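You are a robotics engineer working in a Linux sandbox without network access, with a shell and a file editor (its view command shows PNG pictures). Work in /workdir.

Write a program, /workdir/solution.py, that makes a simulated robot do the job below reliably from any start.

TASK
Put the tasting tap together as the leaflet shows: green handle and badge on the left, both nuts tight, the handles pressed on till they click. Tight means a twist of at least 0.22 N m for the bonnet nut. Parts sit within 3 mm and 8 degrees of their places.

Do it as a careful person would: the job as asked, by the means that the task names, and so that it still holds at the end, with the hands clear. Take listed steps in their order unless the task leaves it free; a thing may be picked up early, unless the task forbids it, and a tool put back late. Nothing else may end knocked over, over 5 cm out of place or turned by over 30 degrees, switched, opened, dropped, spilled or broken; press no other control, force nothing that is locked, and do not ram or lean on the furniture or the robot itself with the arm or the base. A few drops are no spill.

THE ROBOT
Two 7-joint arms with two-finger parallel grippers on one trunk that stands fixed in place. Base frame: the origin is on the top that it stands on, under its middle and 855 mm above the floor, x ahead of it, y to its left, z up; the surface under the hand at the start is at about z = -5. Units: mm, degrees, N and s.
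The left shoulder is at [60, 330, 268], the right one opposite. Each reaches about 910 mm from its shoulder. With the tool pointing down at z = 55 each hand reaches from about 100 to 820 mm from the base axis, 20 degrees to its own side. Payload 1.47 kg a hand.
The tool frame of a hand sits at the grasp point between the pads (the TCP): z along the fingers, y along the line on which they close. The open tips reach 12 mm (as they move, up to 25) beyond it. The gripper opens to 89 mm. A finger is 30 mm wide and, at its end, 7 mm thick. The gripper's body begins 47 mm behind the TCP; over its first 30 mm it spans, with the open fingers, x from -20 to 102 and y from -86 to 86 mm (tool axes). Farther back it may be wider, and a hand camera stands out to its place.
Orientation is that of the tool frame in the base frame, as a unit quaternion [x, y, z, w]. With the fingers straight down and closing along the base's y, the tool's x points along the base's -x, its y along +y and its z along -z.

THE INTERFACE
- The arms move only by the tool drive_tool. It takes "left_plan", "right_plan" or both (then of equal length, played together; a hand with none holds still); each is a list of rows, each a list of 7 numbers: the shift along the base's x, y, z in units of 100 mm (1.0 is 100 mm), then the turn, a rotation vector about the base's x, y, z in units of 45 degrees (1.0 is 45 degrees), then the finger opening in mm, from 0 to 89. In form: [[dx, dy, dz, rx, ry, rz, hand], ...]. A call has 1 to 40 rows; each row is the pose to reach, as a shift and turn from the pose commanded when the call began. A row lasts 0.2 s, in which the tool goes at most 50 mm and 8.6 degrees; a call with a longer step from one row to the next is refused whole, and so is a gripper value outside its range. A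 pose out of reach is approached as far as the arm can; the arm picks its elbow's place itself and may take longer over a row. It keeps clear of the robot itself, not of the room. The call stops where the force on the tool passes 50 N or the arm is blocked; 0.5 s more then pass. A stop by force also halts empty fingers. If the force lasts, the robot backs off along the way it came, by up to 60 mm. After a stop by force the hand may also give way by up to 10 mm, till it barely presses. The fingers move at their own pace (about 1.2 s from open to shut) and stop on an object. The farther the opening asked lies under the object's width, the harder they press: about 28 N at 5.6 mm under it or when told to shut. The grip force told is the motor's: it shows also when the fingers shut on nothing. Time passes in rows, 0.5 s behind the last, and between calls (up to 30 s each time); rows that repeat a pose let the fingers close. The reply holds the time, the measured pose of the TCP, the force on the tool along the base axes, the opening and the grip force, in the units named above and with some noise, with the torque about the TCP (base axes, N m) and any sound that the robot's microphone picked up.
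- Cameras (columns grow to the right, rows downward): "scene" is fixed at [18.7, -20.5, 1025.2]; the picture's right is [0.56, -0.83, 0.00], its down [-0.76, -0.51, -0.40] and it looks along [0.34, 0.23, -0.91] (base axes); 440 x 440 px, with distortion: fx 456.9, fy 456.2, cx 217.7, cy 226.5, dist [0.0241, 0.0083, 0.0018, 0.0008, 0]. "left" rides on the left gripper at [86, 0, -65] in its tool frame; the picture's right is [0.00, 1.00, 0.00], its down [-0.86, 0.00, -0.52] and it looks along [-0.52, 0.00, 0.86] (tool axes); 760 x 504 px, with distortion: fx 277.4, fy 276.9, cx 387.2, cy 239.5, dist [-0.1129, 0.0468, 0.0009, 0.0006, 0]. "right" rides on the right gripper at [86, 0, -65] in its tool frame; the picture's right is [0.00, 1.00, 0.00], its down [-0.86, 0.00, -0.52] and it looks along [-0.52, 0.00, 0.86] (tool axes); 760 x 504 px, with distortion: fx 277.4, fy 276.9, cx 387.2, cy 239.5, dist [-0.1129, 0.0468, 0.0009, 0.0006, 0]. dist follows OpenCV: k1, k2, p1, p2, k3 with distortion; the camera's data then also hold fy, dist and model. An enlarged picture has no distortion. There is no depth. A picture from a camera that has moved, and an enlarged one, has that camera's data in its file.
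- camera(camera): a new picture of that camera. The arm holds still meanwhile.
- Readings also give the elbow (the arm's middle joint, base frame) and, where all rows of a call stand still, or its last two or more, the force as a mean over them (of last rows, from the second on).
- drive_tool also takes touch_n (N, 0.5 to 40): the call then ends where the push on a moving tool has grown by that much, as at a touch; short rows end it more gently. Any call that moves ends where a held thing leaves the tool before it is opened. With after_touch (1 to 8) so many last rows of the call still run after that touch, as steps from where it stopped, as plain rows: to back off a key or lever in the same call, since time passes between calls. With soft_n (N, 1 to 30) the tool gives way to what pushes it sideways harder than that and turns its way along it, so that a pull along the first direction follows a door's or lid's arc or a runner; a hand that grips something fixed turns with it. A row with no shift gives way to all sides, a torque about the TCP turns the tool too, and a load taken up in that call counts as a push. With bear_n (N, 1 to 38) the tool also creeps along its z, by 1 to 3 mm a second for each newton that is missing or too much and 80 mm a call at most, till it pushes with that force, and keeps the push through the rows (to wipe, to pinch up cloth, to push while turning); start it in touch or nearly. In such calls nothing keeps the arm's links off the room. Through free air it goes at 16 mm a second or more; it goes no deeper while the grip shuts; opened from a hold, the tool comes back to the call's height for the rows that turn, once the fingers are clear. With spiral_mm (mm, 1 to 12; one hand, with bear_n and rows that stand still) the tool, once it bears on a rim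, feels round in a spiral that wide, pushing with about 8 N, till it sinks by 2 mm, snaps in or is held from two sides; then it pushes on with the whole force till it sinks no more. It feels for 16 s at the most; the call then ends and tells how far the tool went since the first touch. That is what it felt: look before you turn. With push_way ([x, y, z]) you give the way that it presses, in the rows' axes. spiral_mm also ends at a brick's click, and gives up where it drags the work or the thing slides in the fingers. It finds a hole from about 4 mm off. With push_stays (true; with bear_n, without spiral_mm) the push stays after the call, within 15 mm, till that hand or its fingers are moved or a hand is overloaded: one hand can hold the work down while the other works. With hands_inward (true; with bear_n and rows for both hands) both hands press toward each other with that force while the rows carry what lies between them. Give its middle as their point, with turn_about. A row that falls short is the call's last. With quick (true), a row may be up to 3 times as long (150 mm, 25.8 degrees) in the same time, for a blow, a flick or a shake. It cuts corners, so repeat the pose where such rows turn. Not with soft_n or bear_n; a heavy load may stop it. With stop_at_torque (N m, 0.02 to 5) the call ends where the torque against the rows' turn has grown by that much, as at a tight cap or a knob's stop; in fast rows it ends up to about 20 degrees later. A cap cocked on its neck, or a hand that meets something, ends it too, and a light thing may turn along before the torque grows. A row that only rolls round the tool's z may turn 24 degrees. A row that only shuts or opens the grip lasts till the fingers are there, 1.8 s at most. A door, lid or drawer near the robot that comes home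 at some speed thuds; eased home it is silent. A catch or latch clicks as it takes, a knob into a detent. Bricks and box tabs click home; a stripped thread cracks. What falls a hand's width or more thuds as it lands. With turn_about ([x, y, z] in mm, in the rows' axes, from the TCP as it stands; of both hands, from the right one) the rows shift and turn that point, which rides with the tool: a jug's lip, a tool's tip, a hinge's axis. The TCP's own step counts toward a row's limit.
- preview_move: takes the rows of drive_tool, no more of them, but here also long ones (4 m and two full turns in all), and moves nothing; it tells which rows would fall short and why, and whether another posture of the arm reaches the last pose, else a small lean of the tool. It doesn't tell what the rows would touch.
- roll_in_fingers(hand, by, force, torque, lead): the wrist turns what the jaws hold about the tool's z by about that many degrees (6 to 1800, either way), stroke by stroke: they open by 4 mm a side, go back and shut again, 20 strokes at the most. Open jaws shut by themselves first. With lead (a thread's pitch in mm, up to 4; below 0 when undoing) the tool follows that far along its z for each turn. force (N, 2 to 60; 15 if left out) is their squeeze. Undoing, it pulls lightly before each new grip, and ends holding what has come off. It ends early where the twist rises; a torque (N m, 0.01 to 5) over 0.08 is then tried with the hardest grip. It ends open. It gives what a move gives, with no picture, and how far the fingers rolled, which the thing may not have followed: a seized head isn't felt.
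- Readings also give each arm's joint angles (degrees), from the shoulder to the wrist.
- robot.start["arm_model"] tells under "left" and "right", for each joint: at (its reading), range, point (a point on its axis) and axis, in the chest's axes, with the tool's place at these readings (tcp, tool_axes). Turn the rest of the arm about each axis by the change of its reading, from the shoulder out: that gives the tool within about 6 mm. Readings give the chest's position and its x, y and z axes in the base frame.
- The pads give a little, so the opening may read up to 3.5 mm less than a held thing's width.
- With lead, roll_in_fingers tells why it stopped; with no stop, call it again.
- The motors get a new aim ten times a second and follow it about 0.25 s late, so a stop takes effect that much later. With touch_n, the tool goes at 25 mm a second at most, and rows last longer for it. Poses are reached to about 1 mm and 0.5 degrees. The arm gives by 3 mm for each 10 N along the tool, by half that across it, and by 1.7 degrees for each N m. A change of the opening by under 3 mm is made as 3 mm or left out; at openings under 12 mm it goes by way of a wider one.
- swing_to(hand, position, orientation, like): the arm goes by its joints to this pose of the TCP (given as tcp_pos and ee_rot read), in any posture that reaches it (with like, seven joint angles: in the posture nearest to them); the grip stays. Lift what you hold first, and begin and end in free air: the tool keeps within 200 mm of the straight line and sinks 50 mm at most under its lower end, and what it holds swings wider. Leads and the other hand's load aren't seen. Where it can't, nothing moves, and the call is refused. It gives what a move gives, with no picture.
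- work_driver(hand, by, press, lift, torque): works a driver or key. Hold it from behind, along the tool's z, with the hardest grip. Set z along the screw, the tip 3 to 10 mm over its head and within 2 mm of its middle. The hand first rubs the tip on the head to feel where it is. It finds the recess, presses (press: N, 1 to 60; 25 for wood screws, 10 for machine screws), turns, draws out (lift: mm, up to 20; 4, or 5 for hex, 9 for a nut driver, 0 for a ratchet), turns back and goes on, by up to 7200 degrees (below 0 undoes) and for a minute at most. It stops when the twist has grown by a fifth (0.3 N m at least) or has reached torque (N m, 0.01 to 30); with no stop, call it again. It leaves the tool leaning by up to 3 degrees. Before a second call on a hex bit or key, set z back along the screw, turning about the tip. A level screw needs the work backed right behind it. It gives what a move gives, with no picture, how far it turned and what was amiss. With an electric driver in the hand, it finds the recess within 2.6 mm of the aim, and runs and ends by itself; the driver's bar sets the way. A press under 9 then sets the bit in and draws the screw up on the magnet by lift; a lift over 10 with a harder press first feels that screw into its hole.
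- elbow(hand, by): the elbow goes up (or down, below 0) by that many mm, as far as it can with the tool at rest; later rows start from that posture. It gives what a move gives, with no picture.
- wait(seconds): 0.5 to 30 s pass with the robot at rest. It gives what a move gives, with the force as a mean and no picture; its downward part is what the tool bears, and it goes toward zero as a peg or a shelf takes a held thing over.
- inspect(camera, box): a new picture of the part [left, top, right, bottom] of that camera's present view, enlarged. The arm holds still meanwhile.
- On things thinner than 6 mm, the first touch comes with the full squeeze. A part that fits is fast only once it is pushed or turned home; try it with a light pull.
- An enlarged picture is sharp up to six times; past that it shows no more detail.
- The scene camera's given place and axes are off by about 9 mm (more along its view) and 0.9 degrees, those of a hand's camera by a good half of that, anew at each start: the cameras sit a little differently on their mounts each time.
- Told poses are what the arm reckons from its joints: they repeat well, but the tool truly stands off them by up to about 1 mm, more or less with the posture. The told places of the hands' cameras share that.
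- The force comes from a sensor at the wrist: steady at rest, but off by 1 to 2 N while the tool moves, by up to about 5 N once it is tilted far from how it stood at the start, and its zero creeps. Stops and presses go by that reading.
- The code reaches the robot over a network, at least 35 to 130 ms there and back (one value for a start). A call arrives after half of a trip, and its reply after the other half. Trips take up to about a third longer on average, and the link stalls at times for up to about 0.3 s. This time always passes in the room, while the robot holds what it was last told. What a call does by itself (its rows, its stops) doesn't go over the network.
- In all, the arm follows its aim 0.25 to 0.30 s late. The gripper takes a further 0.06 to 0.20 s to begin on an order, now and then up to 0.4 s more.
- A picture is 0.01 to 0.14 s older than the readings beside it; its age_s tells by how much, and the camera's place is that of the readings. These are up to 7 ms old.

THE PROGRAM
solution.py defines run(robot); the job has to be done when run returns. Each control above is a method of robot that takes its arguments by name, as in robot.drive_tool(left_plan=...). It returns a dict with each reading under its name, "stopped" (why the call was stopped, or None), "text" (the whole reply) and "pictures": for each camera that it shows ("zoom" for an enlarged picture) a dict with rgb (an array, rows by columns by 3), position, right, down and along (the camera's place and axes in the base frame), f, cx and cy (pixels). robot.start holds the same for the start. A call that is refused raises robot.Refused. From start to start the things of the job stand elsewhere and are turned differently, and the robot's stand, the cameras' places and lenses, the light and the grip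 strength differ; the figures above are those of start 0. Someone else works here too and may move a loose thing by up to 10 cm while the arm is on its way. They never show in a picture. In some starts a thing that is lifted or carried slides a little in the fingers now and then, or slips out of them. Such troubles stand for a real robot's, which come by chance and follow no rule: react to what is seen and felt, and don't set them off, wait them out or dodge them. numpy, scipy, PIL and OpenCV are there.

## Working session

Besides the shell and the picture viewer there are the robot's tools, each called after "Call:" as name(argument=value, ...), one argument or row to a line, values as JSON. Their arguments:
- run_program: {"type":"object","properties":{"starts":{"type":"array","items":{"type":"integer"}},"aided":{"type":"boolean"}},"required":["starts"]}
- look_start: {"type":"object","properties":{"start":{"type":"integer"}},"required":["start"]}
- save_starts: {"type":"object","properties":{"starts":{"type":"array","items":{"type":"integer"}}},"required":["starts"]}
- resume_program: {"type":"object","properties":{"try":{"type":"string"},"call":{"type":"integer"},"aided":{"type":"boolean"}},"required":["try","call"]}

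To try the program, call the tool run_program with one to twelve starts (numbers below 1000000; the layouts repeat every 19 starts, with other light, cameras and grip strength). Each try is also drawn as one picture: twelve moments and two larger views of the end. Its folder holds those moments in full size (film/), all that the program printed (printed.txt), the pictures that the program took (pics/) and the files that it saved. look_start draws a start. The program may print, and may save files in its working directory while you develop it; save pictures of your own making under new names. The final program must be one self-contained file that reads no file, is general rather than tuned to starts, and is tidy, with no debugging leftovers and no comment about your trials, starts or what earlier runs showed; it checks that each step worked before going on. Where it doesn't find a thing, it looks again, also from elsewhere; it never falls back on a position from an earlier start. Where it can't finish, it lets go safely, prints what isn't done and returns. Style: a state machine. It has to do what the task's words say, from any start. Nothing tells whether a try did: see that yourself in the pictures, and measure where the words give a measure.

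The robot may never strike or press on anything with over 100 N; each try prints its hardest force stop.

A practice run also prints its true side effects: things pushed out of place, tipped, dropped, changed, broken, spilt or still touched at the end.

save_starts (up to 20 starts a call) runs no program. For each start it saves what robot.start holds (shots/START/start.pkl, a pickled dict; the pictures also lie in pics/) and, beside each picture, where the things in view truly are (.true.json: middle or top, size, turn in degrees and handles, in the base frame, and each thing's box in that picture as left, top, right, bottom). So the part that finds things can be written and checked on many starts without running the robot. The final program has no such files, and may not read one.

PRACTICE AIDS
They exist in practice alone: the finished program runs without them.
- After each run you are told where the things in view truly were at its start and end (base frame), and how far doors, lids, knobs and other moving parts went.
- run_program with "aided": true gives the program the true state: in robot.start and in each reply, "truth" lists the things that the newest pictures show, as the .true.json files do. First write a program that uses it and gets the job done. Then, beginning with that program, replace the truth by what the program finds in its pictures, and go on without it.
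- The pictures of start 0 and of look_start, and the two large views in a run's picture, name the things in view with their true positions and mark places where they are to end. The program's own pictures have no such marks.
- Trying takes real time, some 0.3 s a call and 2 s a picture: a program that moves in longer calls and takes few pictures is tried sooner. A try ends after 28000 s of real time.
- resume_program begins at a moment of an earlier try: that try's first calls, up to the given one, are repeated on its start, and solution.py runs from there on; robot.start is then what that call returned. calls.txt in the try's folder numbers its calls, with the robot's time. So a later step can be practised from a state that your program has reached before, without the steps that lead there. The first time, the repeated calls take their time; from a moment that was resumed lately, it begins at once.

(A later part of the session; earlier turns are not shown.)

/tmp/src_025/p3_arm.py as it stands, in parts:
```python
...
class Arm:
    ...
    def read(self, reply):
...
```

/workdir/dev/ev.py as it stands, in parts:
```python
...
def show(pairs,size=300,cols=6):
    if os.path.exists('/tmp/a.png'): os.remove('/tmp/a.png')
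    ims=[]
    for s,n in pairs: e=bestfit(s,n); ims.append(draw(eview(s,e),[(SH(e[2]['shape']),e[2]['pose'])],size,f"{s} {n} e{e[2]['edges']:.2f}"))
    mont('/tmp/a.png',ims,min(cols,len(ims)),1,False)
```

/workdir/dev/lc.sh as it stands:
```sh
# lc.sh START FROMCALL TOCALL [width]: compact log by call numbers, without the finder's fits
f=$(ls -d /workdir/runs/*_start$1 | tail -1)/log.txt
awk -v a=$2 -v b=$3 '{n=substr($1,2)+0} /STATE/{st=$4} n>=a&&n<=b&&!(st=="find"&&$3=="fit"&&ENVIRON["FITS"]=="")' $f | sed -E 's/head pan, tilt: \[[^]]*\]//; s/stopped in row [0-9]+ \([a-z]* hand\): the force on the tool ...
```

```bash
cd /workdir && cat src/p1_kit.py; ./build.sh; wc solution.py
```

```text
# ---------------------------------------------------------------- the kit
# The tower's frame has its origin on the board under the tower, x away from the robot and y to the left.

ALL_ROUND = tuple(range(0, 360, 15))


@dataclass(eq=False)
class Shape:
    """What a thing looks like. Its frame has its foot at the origin and z along its axis."""
    colour: str
    bodies: list
    core: np.ndarray                                # points that show its colour from any side
    balls: np.ndarray                               # (x, y, z, radius), covering it
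    rests: list = field(default_factory=list)       # ways it can lie on a flat top: (tilt, turns about the vertical)
    perches: list = field(default_factory=list)     # the same for where it lies on an edge or leans
    echoes: list = field(default_factory=list)      # moves after which it looks much the same
    grain: float = 0.3                              # its finest detail that counts

    def __post_init__(self):
        self.balls = np.array(self.balls, float)
        self.middle = self.core[:, 2].mean()
        self.extent = np.concatenate([body.dots(20) for body in self.bodies])
        self.size = np.ptp(self.extent, axis=0).max()

    def resting(self, tilt, way):
        """The pose in which it lies on z = 0 with its core over the origin, tilted and then turned about the vertical."""
        pose = turn(z=way) @ tilt @ shift(z=-self.middle)
        return shift(z=-apply(pose, self.extent)[:, 2].min()) @ pose


@dataclass(eq=False)
class Part:
    """A loose part, by how much it may differ from this pose, and how well it was seen."""
    shape: Shape
    pose: np.ndarray
    sigma: tuple
    score: float = 0.0

    @property
    def middle(self):
        return along(self.pose, self.shape.middle)

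    @property
    def balls(self):
        return moved(self.pose, self.shape.balls)


def rod(a, b, radius, spacing=1.1):
    centres = spread(a, b, spacing * radius)
    return np.c_[centres, np.full(len(centres), radius)]


def moved(pose, balls):
    centres = apply(pose, balls[:, :3])
    return np.concatenate([centres, np.broadcast_to(balls[:, 3:], centres.shape[:-1] + (1,))], -1)


def handle_shape(colour):
    body = Lathe([(8.85, 0), (8.9, 18.2), (13.45, 70), (13.35, 77.7), (8.87, 83.8)], [(8.85, 0), (8.9, 18.2), (8.87, 83.8)])
    return Shape(colour, [body], hoops((7, 24), (8, 40), (10, 56), (11.5, 72), (8, 82)),
                 [(0, 0, z, r) for z, r in ((5, 10), (17, 10), (30, 11), (44, 12.5), (58, 13.5), (73, 15))],
                 [(EYE, [0]), (turn(y=86), range(0, 360, 10))], [(turn(y=tilt), ALL_ROUND) for tilt in (70, 110)],
                 [shift(z=100) @ turn(x=180)])


def badge_shape(colour):
    face = shift(z=40.4) @ turn(y=90)
    disc = Lathe([(22.7, -4), (23.4, -3), (23.4, 3), (22.7, 4)], [(22.9, -4), (22.9, 4)], at=face)
    return Shape(colour, [disc, Block((-3, -8, 0), (3, 8, 19))], apply(face, hoops((21.5, -2), (19, 2))),
                 np.c_[np.r_[apply(face, hoops((17, 0))), [(0, 0, 40), (0, 0, 8)]], np.full(10, 8)],
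                 [(turn(y=90), range(0, 360, 30))], [(tilt, range(0, 360, 20)) for tilt in (turn(x=60), turn(y=50))],
                 [face @ turn(z=spin) @ inv(face) for spin in range(30, 360, 30)])


SLATS = np.linspace(-80.5, 80.5, 15)
COLLAR = Shape("brass", [Lathe([(10.9, 0), (10.9, 16)], [(10.9, 16), (8.15, 16)], 8.3)], hoops((9.6, 16), (9.6, 12)), [(0, 0, 7, 13)])
COLLARS = Shape("brass", [Lathe([(10.9, 0), (10.9, 16)], [(10.9, 16), (8.15, 16)], 8.3, shift(y=y)) for y in (-57.5, 57.5)],
                np.concatenate([COLLAR.core + [0, y, 0] for y in (-57.5, 57.5)]), [])
GRID = Shape("black", [Slat((-37, y - 3, 5), (37, y + 3, 10)) for y in SLATS] + [Block((x, -84, 0), (x + 7, 84, 5)) for x in (-37, 30)]
             + [Block((-15, -4, 10), (15, 4, 30))], np.array(list(product((-32, 0, 32), SLATS, [8]))),
             list(product((-27, -9, 9, 27), np.linspace(-74, 74, 9), [5], [12])) + [(0, 0, 18, 16)],
             [(EYE, range(-90, 90, 10)), (turn(x=166), ALL_ROUND)], [(tilt, ALL_ROUND) for tilt in (turn(x=18), turn(y=45), turn(y=90))],
             [shift(y=y) for y in (-23, -11.5, 11.5, 23)] + [shift(x=-5), shift(x=5), shift(z=15) @ turn(x=180)], 0.5)
LEVER = Shape("steel", [Lathe([(4.5, 0), (6.27, 1.5), (6.27, 29.8), (3.94, 31.9), (3.94, 71.5), (2.6, 74.9)],
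                              [(6.27, 1.5), (6.27, 29.8), (3.94, 31.9), (2.6, 74.9)])],
              hoops((5.3, 31), (2, 45), (2, 60), (2, 75)), np.r_[rod((0, 0, 5), (0, 0, 28), 7.5), rod((0, 0, 36), (0, 0, 71), 5)],
              [(EYE, [0]), (turn(y=90), range(0, 360, 10))], [], [shift(z=75) @ turn(x=180), shift(z=-12), shift(z=12)])
STEM = Shape("steel", [Lathe([(3.94, 32), (3.94, 71.5), (2.6, 74.9)], [(2.6, 74.9)])], hoops((2, 45), (2, 60), (2, 75)), [])
SLOT = Shape("steel", [Block((-x, -y, 14), (x, y, 14)) for x, y in ((7.05, 12.25), (4.85, 9.85))], hoops((6, 14)), [])
RING = Shape("red", [Lathe([(9.73, 0), (9.73, 6)], [(9.73, 0), (9.73, 6), (5.27, 6)], 5.4)], hoops((8.5, 6), (7, 6), (8.5, 2)),
             [(0, 0, 1, 10.5)], [(EYE, [0])], [(turn(y=90), range(0, 180, 30))])
NUT = Shape("brass", [Lathe([(17.1, 0), (17.1, 20)], [(17.1, 0), (17.1, 20), (4.57, 20), (11.5, 0)], 4.7)], hoops((15, 20), (8, 20), (15, 6)),
            [(0, 0, 8, 19)], [(EYE, [0]), (turn(y=90), ALL_ROUND), (turn(y=180), [0])],
            [(turn(y=25), [way]) for way in (90, 180, 270)], [shift(z=20) @ turn(x=180)])
HANDLES = {colour: handle_shape(colour) for colour in ("green", "white")}
BADGES = {colour: badge_shape(colour) for colour in ("green", "white")}

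TAPS = {"left": shift(-30, 57.5), "right": shift(-30, -57.5)}
SLOTS = {"left": shift(60, 27, 190), "right": shift(60, -27, 190)}
COLOURS = {"left": "green", "right": "white"}
TRAY = shift(-55.5, 0, 12)
COLLAR_Z, LEVER_Z, RING_Z, NUT_Z, HANDLE_Z = 176, 160, 192, 182, 217
BOARD = (-165, -340), (155, 340)
BASE = (-100, -100), (100, 100)
RAIL = 140
CUPS, RING_PEGS = [(-10, 190, 0), (-10, 280, 0)], [(-95, 190, 12), (-95, 280, 12)]
RACKS, HANDLE_PEGS = [(90, -170, 0), (90, -255, 0)], [(-10, -170, 0), (-10, -255, 0)]
HOLDERS = {LEVER: CUPS, RING: RING_PEGS, **dict.fromkeys(BADGES.values(), RACKS), **dict.fromkeys(HANDLES.values(), HANDLE_PEGS)}
HOLDER_BALLS = np.array([(x, y, z, r) for spots, z, r in ((CUPS, 8, 16), (RING_PEGS, 8, 10), (RACKS, 8, 15), (HANDLE_PEGS, 8, 6), (HANDLE_PEGS, 18, 6))
                         for x, y, _ in spots], float)
LEFT_PARTS = (GRID, LEVER, RING)        # laid out on the left of the tower
THREAD_PITCH, NUT_TORQUE = 2.0, 0.32
TALL = 25       # a part with its core higher than this stands only upright, and safely only in a holder


@dataclass(eq=False)
class Hold:
    """A way to hold a part: the tool's pose in the part's frame, the width between the pads and a cost."""
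    grip: np.ndarray
    width: float
    cost: float
    seats: bool = True      # whether the part can be put in like this


def holds(width, leans, *pads, skews=(EYE,), best=-4, seats=True):
    """Holds across a part's axis, leaning either way (below 0 the camera is low), and skewed about where the pads touch.
    Each of pads gives that height on the part, how far it lies from the finger tips and from their middle line, and a cost."""
    return [Hold(shift(z=height) @ skew @ turn(x=180) @ turn(y=lean) @ shift(-aside, 0, bite - fingertip(width)),
                 width, cost + abs(lean - best) / 25, seats)
            for (height, bite, offset, cost), skew in product(pads, skews)
            for aside, lean in product({offset, -offset}, {*leans, *(-a for a in leans)})]


@dataclass(eq=False)
class Handling:
    """How a kind of part is taken and put in."""
    holds: list
    spins: tuple            # turns about its axis that leave it as it is
    way_in: list            # places that it passes on its way to the seat, from the seat
    enough: float = 2.0     # how far above its resting place it may be let go
    proud: float = 0.0      # how far above its seat it rests till it is fastened
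    squeeze: float = 0.0    # the opening asked for while it is held

    def alike(self, grip):
        """The grips that can't be told from this one."""
        return np.array([turn(z=spin) @ grip for spin in self.spins])

    def reversal(self, grips, taken):
        """A cost for putting a part that isn't round in with its back to the front."""
        return 4.0 * (self.spins != ALL_ROUND) * (np.abs(grips - taken).max((-1, -2)) > 0.1)


ACROSS_GRID = [shift(y=y) @ turn(z=90) for y in (-70, 70, -35, 35)]
TAKE_GRID = Handling(holds(8, (12, 16), (24, 4.5, 13, 0)) + holds(8, (6,), (24, 8, 19, 1)) + holds(8, (0,), (24, 10, 23, 2.5))
                     + holds(8, (0,), (24, 10, 0, 0), seats=False) + holds(8, (35, 55), (24, 5, 10, 0), seats=False)
                     + holds(74, (0, 180), (5, 3, 0, 0), skews=ACROSS_GRID, seats=False)
                     + [hold for hold in holds(74, (20, 45, 105, 120, 135, 160), (5, 3, 12, 0), skews=ACROSS_GRID[:2], seats=False)
                        if hold.grip[1, 2] * hold.grip[1, 3] < 0]
                     + holds(10, (0, 30), (5, 12, 0, 1), seats=False,
                             skews=[shift(x, y) @ turn(y=3 * x) @ turn(z=90) for x, y in product((-30, 30), (-40, 0, 40))]),
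                     (0, 180), [(-44, 0, 80), (0, 0, 50)], enough=3)
TAKE_LEVER = Handling(holds(8, (0, 15, 30), (62, 12, 0, 0)) + holds(8, (45, 60), (50, 3, 12, 0), (68, 3, 12, 1))
                      + holds(8, (90,), (52, 3.5, 0, 0), (75, 3.5, 0, 1)) + holds(12.5, (90,), (15, 3.5, 0, 0), seats=False)
                      + holds(12.5, (60, 120, 140), (20, 3, 12, 0), seats=False),
                      ALL_ROUND, [(0, 0, 56)], enough=4)
TAKE_RING = Handling(holds(19, (0, 10, 20, 30, 38), (3, 5, 0, 0), (3, 2, 0, 0.5), (3, 1.5, 11, 1.5), (3, 0.5, 12, 2))
                     + holds(19, (50,), (3, 3, 11, 2), (3, 1, 12.5, 2)), ALL_ROUND, [(0, 0, 60)], enough=12, squeeze=18)
TAKE_NUT = Handling(holds(34.5, (0, 12, 24, 45), (13, 9, 0, 0), (15, 5, 0, 0.4), (12, 9, 6, 0.6))
                    + holds(34.5, (45, 60, 90, 120, 135), (10, 6, 9, 0.5)), ALL_ROUND, [(0, 0, 66)], proud=6)
TAKE_BADGE = Handling(holds(8, (0, 12, 24, 40), (46, 12, 0, 0), skews=[turn(z=90)], best=-24)
                      + holds(8, (60, 85, 110, 135), (40.4, 6, 0, 1), skews=[turn(z=90)])
                      + holds(47, (40, 55, 70, 90, 110, 125, 140), (40.4, 1.5, 12, 3), skews=[turn(x=a) for a in range(-45, 46, 15)]),
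                      (0, 180), [(0, 0, 36)])
TAKE_HANDLE = Handling(holds(26.5, (0, 12, 24), (72, 20, 0, 0)) + holds(26.5, (45, 58, 72), (72, 7, 8, 0), (55, 5, 9, 1.5))
                       + holds(26.5, (86,), *((z, 8, 0, abs(z - 70) / 20) for z in (81, 72, 62, 50, 38)))
                       + holds(22, (86, 116, 135), (30, 5, 0, 0), (12, 5, 0, 1), (30, 4, 10, 0), seats=False)
                       + holds(84, (0, 7.5), *((42, bite, aside, 6 - bite) for bite, aside in ((1, 0), (1, 7), (-1, 7), (-3, 7))),
                               skews=[turn(x=90), turn(x=-90)], seats=False),
                       ALL_ROUND, [(0, 0, 36)], enough=4, proud=1)


@dataclass(eq=False)
class Step:
    name: str
    shape: Shape
    handling: Handling
    seat: np.ndarray        # where the part ends, in the tower's frame
    landmark: tuple = None  # the shape that shows where the seat is, and its height over the seat
    tap: str = None

    @property
    def shown(self):
        """What is seen of the part on its seat."""
        return STEM if self.shape is LEVER else self.shape


def leaflet():
    """The steps in the leaflet's order."""
    steps = [Step("drip grid", GRID, TAKE_GRID, TRAY)]
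    for name, shape, handling, z, below, below_z in (("lever", LEVER, TAKE_LEVER, LEVER_Z, COLLAR, COLLAR_Z),
                                                     ("seal ring", RING, TAKE_RING, RING_Z, COLLAR, COLLAR_Z),
                                                     ("bonnet nut", NUT, TAKE_NUT, NUT_Z, RING, RING_Z)):
        steps += [Step(f"{side} {name}", shape, handling, TAPS[side] @ shift(z=z), (below, below_z - z), side) for side in TAPS]
    steps += [Step(f"{colour} badge", BADGES[colour], TAKE_BADGE, SLOTS[side], (SLOT, 0)) for side, colour in COLOURS.items()]
    return steps + [Step(f"{colour} handle", HANDLES[colour], TAKE_HANDLE, TAPS[side] @ shift(z=HANDLE_Z), (NUT, NUT_Z - HANDLE_Z), side)
                    for side, colour in COLOURS.items()]


1654 solution.py
 1654 10924 87522 solution.py
```

```bash
cd /workdir && sh dev/lc.sh 81 105 185 150 | head -70; echo; sh dev/lc.sh 92 100 150 150 | head -50
```

```text
[105] swing l (19.7,250.6,400.0 t0.4@97 x@90) w 40.0 dq 1 
[108] seen RING (-93.5,190.3,12.1 t0.0@-56 x@-0) H s0.83
[109] seen RING (-93.6,279.8,12.1 t0.0@-59 x@-0) H s0.82
[110] seen GRID (-70.6,19.7,44.6 t165.5@90 x@178) R s0.66
[111] seen LEVER (-9.0,279.8,0.0 t0.1@-144 x@-0) H s0.82
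[112] seen LEVER (-8.8,190.2,0.0 t0.1@-174 x@-0) H s0.70
[112] cpu 8
[112] approach drip grid
[113] drive l (19.7,249.7,399.7 t0.0@90 x@90) w 88.4 
[114] swing l (-67.4,107.4,219.0 t45.5@88 x@-91) w 88.4 dq 1 
[115] drive l (-67.8,107.5,128.7 t45.5@88 x@-91) w 88.4 
[115] grasp drip grid
[117] seen GRID (-73.7,15.7,28.4 t19.1@-8 x@-179) A s0.71
[117] cpu 4
[117] approach drip grid
[118] drive l (-67.7,107.5,128.8 t45.4@88 x@-91) w 28.1 
[119] drive l (-67.3,107.6,218.8 t45.3@88 x@-91) w 28.1 
[120] swing l (-82.3,89.5,226.5 t13.7@65 x@-136) w 28.1 dq 3 
[121] swing l (-80.9,10.3,287.1 t16.6@-170 x@179) w 28.1 dq 1 
[122] drive l (-81.8,10.7,137.2 t16.5@-170 x@179) w 28.1 
[122] grasp drip grid
[124] seen GRID (-79.1,8.7,36.0 t30.2@-5 x@-177) A s0.48
[124] TROUBLE grasp drip grid Trouble('the drip grid is no longer where it was')
[124] recover drip grid
[125] drive l (-81.3,10.5,152.4 t16.5@-171 x@179) w 28.1 
[126] drive l (-80.9,10.4,212.8 t16.4@-171 x@179) w 28.1 
[127] drive l (-80.7,10.5,211.8 t16.5@-171 x@179) w 40.0 
[127] find drip grid
[128] drive l (-81.0,11.3,242.4 t16.4@-171 x@179) w 40.0 
[129] swing l (29.5,185.1,399.9 t0.2@91 x@10) w 40.0 dq 1 
[132] seen RING (-93.6,279.1,12.0 t0.0@24 x@-0) H s0.83
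[133] seen RING (-93.6,189.6,12.1 t0.0@-88 x@-0) H s0.89
[134] seen GRID (-67.4,17.2,48.7 t157.0@173 x@1) A s0.66
[135] seen LEVER (-9.1,189.6,0.0 t0.0@151 x@-0) H s0.76
[136] seen LEVER (-9.1,279.3,0.0 t0.1@-151 x@-0) H s0.63
[136] cpu 5
[136] approach drip grid
[137] drive l (29.5,184.9,399.6 t0.2@91 x@10) w 88.8 
[138] swing l (-53.1,112.5,248.6 t46.9@68 x@110) w 88.8 dq 3 
[139] drive l (-35.1,88.2,128.8 t46.9@68 x@110) w 88.8 
[139] grasp drip grid
[141] seen GRID (-70.3,14.3,46.6 t156.6@172 x@1) A s0.72
[142] drive l (-51.0,85.7,95.4 t46.7@67 x@110) w 88.8 T 
[144] seen GRID (-70.2,15.4,45.6 t156.6@174 x@1) A s0.71
[145] drive l (-64.5,86.2,61.1 t47.1@67 x@111) w 88.8 T 
[146] drive l (-64.6,86.2,61.5 t47.1@68 x@111) w 74.0 
[147] drive l (-64.6,86.2,61.5 t47.1@68 x@111) F [1.1 0.2 0.] w 74.0 
[148] drive l (-50.9,86.6,94.2 t47.0@67 x@110) w 74.0 
[149] drive l (-37.0,86.8,125.9 t47.0@68 x@111) w 74.0 
[149] carry drip grid
[151] fit GRID (-43.5,18.0,109.6 t157.2@175 x@1) [-0.9 2. 0.] e0.73 c1.00 s0.69
[151] fit GRID (-43.6,18.0,109.6 t157.3@175 x@1) [-0.9 2. 0.] e0.73 c1.00 s0.72
[151] set_down drip grid
[151] TROUBLE set_down drip grid Trouble('there is no place to put the drip grid down')
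[151] recover drip grid
[152] drive l (-38.8,86.8,138.4 t46.6@67 x@110) F [-2.4 1.1 -7.3] w 74.0 
[153] drive l (-32.0,117.2,172.3 t46.9@67 x@110) F [1.2 2.1 -0.8] w 74.0 
[153] carry drip grid
[155] fit GRID (-38.1,44.0,158.5 t156.9@178 x@0) [1.2 -4.5 2.7] e0.71 c1.00 s0.65
[155] fit GRID (-47.6,47.7,145.6 t156.1@165 x@-3) [-8.4 -0.9 -10.1] e0.75 c0.96 s0.73
[155] set_down drip grid
[156] swing l (-78.9,198.5,205.7 t35.8@-17 x@83) w 74.0 dq 0 
[157] swing l (66.5,243.2,307.6 t56.6@-94 x@86) F [-0.6 -0.7 -1.1] w 74.0 dq 2 
[158] drive l (65.9,243.4,217.0 t56.6@-94 x@86) w 74.0 
[159] drive l (66.5,243.4,145.4 t56.6@-94 x@86) w 74.0 T 
[160] drive l (66.5,243.4,145.3 t56.6@-94 x@86) w 88.1 
[161] drive l (66.0,242.9,217.4 t56.5@-94 x@86) w 88.1 
[161] find drip grid
[162] drive l (66.0,243.3,247.6 t56.5@-94 x@86) w 88.1 
[163] swing l (-39.7,95.4,399.8 t0.1@168 x@165) w 88.1 dq 2 

[100] drive l (-55.5,0.0,325.2 t0.3@100 x@70) w 40.0 
[101] drive l (-55.7,-0.1,384.6 t0.3@100 x@70) w 40.0 
[102] drive l (-55.3,0.0,384.7 t0.3@100 x@70) w 40.0 
[102] find drip grid
[103] swing l (19.5,250.5,400.0 t0.3@20 x@90) w 40.0 dq 0 
[106] seen RING (-95.0,279.9,12.1 t0.0@-52 x@-0) H s0.84
[107] seen RING (-95.2,190.2,12.1 t0.0@-58 x@-0) H s0.83
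[108] seen GRID (32.0,254.1,32.0 t168.4@136 x@7) A s0.73
[109] seen LEVER (-10.3,189.7,-0.0 t0.0@163 x@0) H s0.71
[110] seen LEVER (-13.1,276.5,0.5 t3.1@130 x@-0) R s0.65
[110] cpu 7
[110] approach drip grid
[111] drive l (19.9,249.7,399.8 t0.2@1 x@90) w 88.9 
[112] swing l (36.4,322.6,211.2 t11.7@-44 x@-85) w 88.9 dq 3 
[113] drive l (35.7,322.3,120.5 t11.8@-43 x@-85) w 88.9 
[113] grasp drip grid
[115] seen GRID (31.1,254.0,31.9 t167.5@132 x@7) A s0.71
[116] drive l (30.5,321.2,88.1 t12.6@-47 x@-85) w 88.9 T 
[118] seen GRID (31.0,253.9,31.9 t167.4@133 x@7) A s0.69
[119] drive l (26.1,320.4,53.2 t12.6@-47 x@-85) w 88.9 T 
[120] drive l (25.9,320.1,53.1 t12.6@-47 x@-85) w 74.1 
[121] drive l (26.0,320.1,53.1 t12.6@-47 x@-85) w 74.1 
[122] drive l (30.7,321.3,87.5 t12.7@-47 x@-85) w 74.1 
[123] drive l (34.6,322.1,123.2 t12.7@-47 x@-85) w 74.1 
[123] carry drip grid
[125] fit GRID (38.9,256.6,98.1 t166.8@131 x@7) [-0.7 0.8 -3.7] e0.66 c1.00 s0.65
[125] fit GRID (38.6,256.6,97.7 t166.1@131 x@7) [-1. 0.7 -4.] e0.67 c1.00 s0.67
[125] set_down drip grid
[125] TROUBLE set_down drip grid Trouble('there is no place to put the drip grid down')
[125] recover drip grid
[126] drive l (35.4,322.0,137.5 t12.6@-47 x@-85) w 74.1 
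[127] drive l (34.8,321.7,197.0 t12.6@-47 x@-85) w 74.1 
[127] set_down drip grid
[127] TROUBLE set_down drip grid Trouble('there is no place to put the drip grid down')
[127] recover drip grid
[128] drive l (34.5,321.9,212.2 t12.7@-47 x@-85) w 74.1 
[129] drive l (34.7,322.3,272.7 t12.6@-47 x@-85) w 74.1 
[129] carry drip grid
[131] fit GRID (39.0,256.9,247.5 t166.5@131 x@7) [0. 0. -0.1] e0.67 c1.00 s0.67
[131] fit GRID (39.0,256.8,247.4 t165.8@132 x@7) [0. -0. -0.2] e0.68 c1.00 s0.68
[131] set_down drip grid
[131] TROUBLE set_down drip grid Trouble('there is no place to put the drip grid down')
[131] recover drip grid
[132] drive l (34.9,322.7,287.9 t12.6@-47 x@-85) w 74.1 
[133] drive l (34.9,322.3,347.8 t12.6@-47 x@-85) w 74.1 
[133] set_down drip grid
[133] TROUBLE set_down drip grid Trouble('there is no place to put the drip grid down')
[133] recover drip grid
[134] drive l (34.9,322.2,362.6 t12.6@-47 x@-85) w 74.1 
[135] drive l (34.7,322.0,422.9 t12.6@-47 x@-85) w 74.1 
```

```bash
cd /workdir && cat dev/rc.py dev/fu.py dev/x_drop.py
```

```text
# reach cases: python dev/rc.py START:CALL ...
import sys
exec(open('/workdir/dev/fu.py').read())
import collections
def ev(s): return pickle.load(open(sorted(glob.glob(f'/workdir/runs/*_start{s}'))[-1]+'/events.pkl','rb'))
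def SH(n): return HANDLES[n[7:]] if n.startswith('HANDLE_') else BADGES[n[6:]] if n.startswith('BADGE_') else globals()[n]
def case(s,n):
    d=max((e for e in ev(s) if e[0]=='fit' and e[1]==n),key=lambda e:e[2]['edges'])[2]; sh=SH(d['shape']); m=inv(d['tower'])@d['pose']
    name=next(st.name for st in leaflet() if st.shape is sh)
    job=until(s%19,'approach',name,skip=True); part=next(p for p in job.loose if p.shape is sh)
    next(p for p in R.P if p[1] is part.pose)[1]=R.T@m; part.pose=R.T@m
    return job,part
if len(sys.argv)>1:
  for a in sys.argv[1:]:
    job,part=case(*map(int,a.split(':'))); print(a,_rel(part.pose))
    for arm in job.arms.values():
        pl=job.planner(part,arm=arm); H=job.step.handling
        for room in (9,):
            takes=pl.takes(part,H,room)
            tools=[(h,part.pose@g) for h in H.holds for g in H.alike(h.grip) if angle((part.pose@g)[:3,2],-UP)<65]
            g=np.array([np.ravel(pl.hand_gaps(t[None],min(h.width+room,89))) for h,t in tools])
            print('  ',arm.side,'tools',len(tools),'tips ok',(g[:,0]>0).sum(),'rest ok',(g[:,1]>1).sum(),'both',((g[:,0]>0)&(g[:,1]>1)).sum(),'takes',len(takes),'routes',sum(job.planner(arm=arm).route(arm.q,t.q,t.opening) is not None for t in takes[:12:3]))
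# exec this; job=until(layout, state, stepname[, nth]) runs the fake till that state begins
__name__='x'
exec(open('/workdir/dev/fake.py').read())
class Stop(BaseException): pass
def until(n,state,name,nth=1,skip=False):
    global R
    R=Fake(n); os.makedirs(f'/tmp/fake/u',exist_ok=True); os.chdir(f'/tmp/fake/u'); D.state=''
    D.job=job=Job(_Proxy(R)); f=getattr(job,state); c=[0]
    def g():
        if job.step.name==name:
            c[0]+=1
            if c[0]==nth: raise Stop
        return f()
    setattr(job,state,g)
    if skip:
        while job.step.name!=name:
            st=job.todo.pop(0); job.done.append(st)
            p=next(p for p in R.P if p[0] is st.shape and p[1][2,3]<100); p[1]=R.T@st.seat
    try: job.run()
    except Stop: pass
    delattr(job,state)
    return job
def why(pl,tools,width):
    names=['pad','back','link','knuckle']*2+['palm','box','camera','stalk']; T=pl.arm.tower
    for tool in tools:
        c=apply(inv(tool),pl.balls[:,:3]); G=np.array([box_gap(c,b.low,b.high)-pl.balls[:,3] for b in fingers(width)+HAND]); i,j=np.unravel_index(G.argmin(),G.shape)
        print('   ',_rel(tool@turn(x=180),pl.arm),names[i],round(G.min(),1),moved(inv(T),pl.balls[j:j+1])[0].round(),'bay',np.ravel(pl.hand_gaps(tool[None],width)).round(1))

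# ---- emulated drops: every part is let fall once on its way
import random
random.seed()
D.dropped = set(); D.plan = None; Job.PATIENCE = 7
_travel, _trace, _swing, _finish = Planner.travel, Arm.trace, Arm.swing, Job.finish
def _fall(arm):
    D.plan = None; D.dropped.add(D.job.step.name); w = arm.opening
    log('DROP', D.job.step.name, _rel(arm.tool @ inv(D.job.grip)))
    arm.grip(arm.width + 10); arm.grip(w); raise Trouble('dropped ' + D.job.step.name)
def _t(self, q, load=None):
    if load is not None and D.job.step.name not in D.dropped: D.plan = D.plan or random.choice(['walk', 'swing', 'swing'])
    r = _travel(self, q, load)
    if r and D.plan: _fall(self.arm)
    return r
def _tr(self, steps, touch=None):
    if D.plan == 'walk': _trace(self, steps[:random.randint(1, len(steps))]); _fall(self)
    return _trace(self, steps, touch)
def _sw(self, q):
    if D.plan and random.random() < .75: _swing(self, self.q + random.uniform(.05, .95) * (q - self.q)); _fall(self)
    return _swing(self, q)
def _fin(self):
    if self.todo and len(self.first_views) == 2:
        st = self.todo.pop(0); print('GAVE UP', st.name); log('GAVEUP', st.name); self.begin_step()
        if self.holding: self.let_go([])
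        if st.shape is LEVER: self.todo = [s for s in self.todo if s.tap != st.tap]
        if self.todo: return State.FIND
    return _finish(self)
def _tight(self): self.done.append(self.todo.pop(0)); self.begin_step(); return State.FIND
Planner.travel, Arm.trace, Arm.swing, Job.finish, Job.tighten = _t, _tr, _sw, _fin, _tight
_print = print
def print(*a, **k):
    if k or str(a[0]).startswith(('GAVE', 'Not', 'The')): _print(*a, **k)
```

```bash
cd /workdir && sh dev/lc.sh 81 545 625 130 | grep -v "drive\|cpu\|BADGE\|HANDLE" | head -40; echo; sh dev/lc.sh 89 860 935 130 | grep -v "drive\|cpu\|BADGE\|HANDLE" | head -40
```

```text
[546] TROUBLE set_down right bonnet nut Trouble('dropped right bonnet nut')
[546] recover right bonnet nut
[549] check right bonnet nut
[551] fit NUT (-30.7,-58.1,185.5 t1.1@48 x@-0) [-0.7 -0.6 -2.5] e0.27 c0.08 s-0.05
[551] fit NUT (-31.1,-56.9,179.4 t2.6@-27 x@0) [-1.1 0.6 -8.6] e0.30 c0.12 s0.03
[552] swing r (-29.9,-57.5,321.4 t0.4@10 x@170) w 40.0 dq 1 
[554] fit NUT (-30.0,-57.9,188.3 t1.2@-81 x@0) [0. -0.4 0.3] e0.33 c0.00 s0.02
[554] fit NUT (-29.7,-57.6,187.7 t2.3@-94 x@-0) [0.3 -0.1 -0.3] e0.33 c0.00 s0.02
[555] swing r (-30.1,-57.5,321.7 t0.2@-174 x@-70) w 40.0 dq 7 
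[557] fit NUT (-29.6,-58.2,189.0 t0.4@-108 x@-0) [0.4 -0.7 1.] e0.31 c0.04 s0.02
[557] fit NUT (-28.4,-56.0,182.7 t2.3@161 x@0) [1.6 1.5 -5.3] e0.33 c0.04 s0.00
[557] TROUBLE check right bonnet nut Trouble("the right bonnet nut isn't on its seat")
[557] recover right bonnet nut
[560] find right bonnet nut
[561] swing r (-39.5,-125.3,400.1 t0.2@-87 x@-165) w 40.0 dq 0 
[564] seen NUT (-80.3,-130.6,3.5 t7.6@-138 x@-91) A s0.71
[574] approach right bonnet nut
[576] swing r (-82.2,-138.3,257.3 t7.5@-140 x@-167) w 54.0 dq 1 
[577] grasp right bonnet nut
[579] seen NUT (-83.4,-132.6,20.2 t179.2@22 x@-91) A s0.59
[579] finish right bonnet nut
[579] GAVEUP right bonnet nut
[579] find green badge
[581] swing r (19.8,-280.5,400.2 t0.2@-139 x@-90) w 54.0 dq 2 
[594] swing r (29.8,-215.0,400.1 t0.1@-9 x@-10) w 54.0 dq 1 
[600] approach green badge
[602] swing r (90.6,-257.3,218.5 t11.9@-90 x@-90) w 28.1 dq 1 
[603] grasp green badge
[613] carry green badge
[617] swing r (59.8,25.9,313.6 t11.3@-89 x@-90) w 8.1 dq 2 
[618] DROP green badge (60.3,27.2,226.4 t0.1@163 x@0)
[620] TROUBLE carry green badge Trouble('dropped green badge')
[620] recover green badge
[623] check green badge
[625] find white badge

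[860] swing l (-30.2,-57.1,321.4 t0.1@-48 x@70) w 39.9 dq 2 
[862] fit NUT (-29.3,-58.0,189.0 t0.1@-150 x@-0) [0.7 -0.5 1.] e0.28 c0.05 s-0.01
[862] fit NUT (-29.2,-57.8,189.4 t0.2@65 x@-0) [0.8 -0.3 1.4] e0.27 c0.05 s-0.00
[862] TROUBLE check right bonnet nut Trouble("the right bonnet nut isn't on its seat")
[862] recover right bonnet nut
[865] find right bonnet nut
[866] swing l (20.4,251.9,400.2 t0.6@89 x@90) w 39.9 dq 4 
[879] seen NUT (-28.3,306.2,21.6 t179.7@160 x@178) R s0.79
[879] approach right bonnet nut
[881] swing l (-22.4,302.9,251.3 t45.2@-31 x@149) w 54.0 dq 0 
[882] grasp right bonnet nut
[884] seen NUT (-26.8,305.3,2.6 t8.9@145 x@180) A s0.78
[884] approach right bonnet nut
[887] swing l (-31.0,299.2,255.5 t16.2@-74 x@121) w 54.0 dq 3 
[888] grasp right bonnet nut
[890] seen NUT (-28.4,306.7,20.1 t179.7@-99 x@179) A s0.67
[890] approach right bonnet nut
[890] TROUBLE approach right bonnet nut Trouble('the right bonnet nut is out of reach')
[890] recover right bonnet nut
[893] find right bonnet nut
[895] swing l (20.3,249.9,400.3 t0.2@7 x@90) w 54.0 dq 1 
[896] swing r (30.3,-215.1,400.3 t0.2@93 x@-10) F [0.1 0.2 1.2] w 48.3 dq 1 
[904] swing r (19.8,-279.8,400.2 t0.1@-127 x@-90) F [0.1 0.9 1.2] w 48.3 dq 1 
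[905] swing l (30.1,184.3,399.8 t0.3@-104 x@10) w 54.0 dq 2 
[908] seen NUT (-27.8,305.8,21.0 t179.2@85 x@179) R s0.67
[908] approach right bonnet nut
[908] TROUBLE approach right bonnet nut Trouble('the right bonnet nut is out of reach')
[908] recover right bonnet nut
[909] find right bonnet nut
[910] swing l (20.1,249.7,399.7 t0.1@52 x@90) w 54.0 dq 2 
[911] swing r (-40.2,-124.8,400.3 t0.2@-165 x@-165) F [0.5 0.5 1.] w 48.3 dq 1 
[922] swing r (19.5,-279.8,400.4 t0.2@-82 x@-90) F [-0.3 0.4 1.1] w 48.3 dq 1 
[923] swing l (-40.4,94.8,399.9 t0.1@90 x@165) w 54.0 dq 2 
[926] seen NUT (-29.4,304.8,20.8 t179.5@28 x@179) R s0.67
[926] approach right bonnet nut
[928] swing l (-23.7,300.8,250.4 t44.9@-32 x@150) F [0.8 1. -0.4] w 54.0 dq 2 
[929] grasp right bonnet nut
[931] seen NUT (-26.2,307.8,2.6 t8.8@-163 x@180) A s0.76
[931] approach right bonnet nut
[934] swing l (-40.4,59.4,299.6 t0.2@143 x@-0) w 54.0 dq 3 
```

```bash
cd /workdir && cat dev/ev.py; cat > /tmp/t.py <<'E'
exec(open('/workdir/dev/ev.py').read())
show([(81,564),(81,579),(89,879),(89,884),(89,890),(89,931)],380,3)
E
python /tmp/t.py
```

```text
exec(open('/workdir/dev/vt.py').read())
import os
def rundir(s): return s if isinstance(s,str) and '/' in s else f'/workdir/runs/{s}' if isinstance(s,str) else sorted(glob.glob(f'/workdir/runs/*_start{s}'))[-1]
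def events(s): return pickle.load(open(rundir(s)+'/events.pkl','rb'))
def SH(n): return HANDLES[n[7:]] if n.startswith('HANDLE_') else BADGES[n[6:]] if n.startswith('BADGE_') else globals()[n]
def picfile(s,n):
    r=rundir(s); calls=[int(l.split()[0]) for l in open(r+'/calls.txt') if 'inspect' in l or 'camera' in l]
    return sorted(glob.glob(r+'/pics/*.png'),key=lambda f:int(os.path.basename(f).split('_')[0]))[3+calls.index(n)]
def eview(s,e,mount=None):
    d=e[2]; p=dict(d['cam']); p['rgb']=cv2.imread(picfile(s,e[1]))[...,::-1]
    return View(p,d['mount'] if mount is None else mount,d['tool'],d['width'])
def rel(T,m):
    r=inv(T)@m; return f'({r[0,3]:.1f},{r[1,3]:.1f},{r[2,3]:.1f} tilt {angle(r[:3,2],UP):.1f}@{heading(r[:3,2]):.0f})'
def showfits(s,ns,size=330,cols=5,refit=False):
    ims=[]
    for e in events(s):
        if e[0]=='fit' and (ns(e) if callable(ns) else e[1] in ns):
            d=e[2]; v=eview(s,e); f=Fitter(v,SH(d['shape']),d['guess'],d['sigma'],d['pivot']).fit() if refit else Fit(d['pose'],d['edges'],d['colour'],0)
            ims.append(draw(v,[(SH(d['shape']),f.pose)],size,f"{e[1]} {d['state']} {d['shape']} e{f.edges:.2f} c{f.colour:.2f}"))
    mont('/tmp/a.png',ims,min(cols,len(ims)),1,False)
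def bestfit(s,n): return max((e for e in events(s) if e[0]=='fit' and e[1]==n),key=lambda e:e[2]['edges'])
def show(pairs,size=300,cols=6):
    if os.path.exists('/tmp/a.png'): os.remove('/tmp/a.png')
    ims=[]
    for s,n in pairs: e=bestfit(s,n); ims.append(draw(eview(s,e),[(SH(e[2]['shape']),e[2]['pose'])],size,f"{s} {n} e{e[2]['edges']:.2f}"))
    mont('/tmp/a.png',ims,min(cols,len(ims)),1,False)
```

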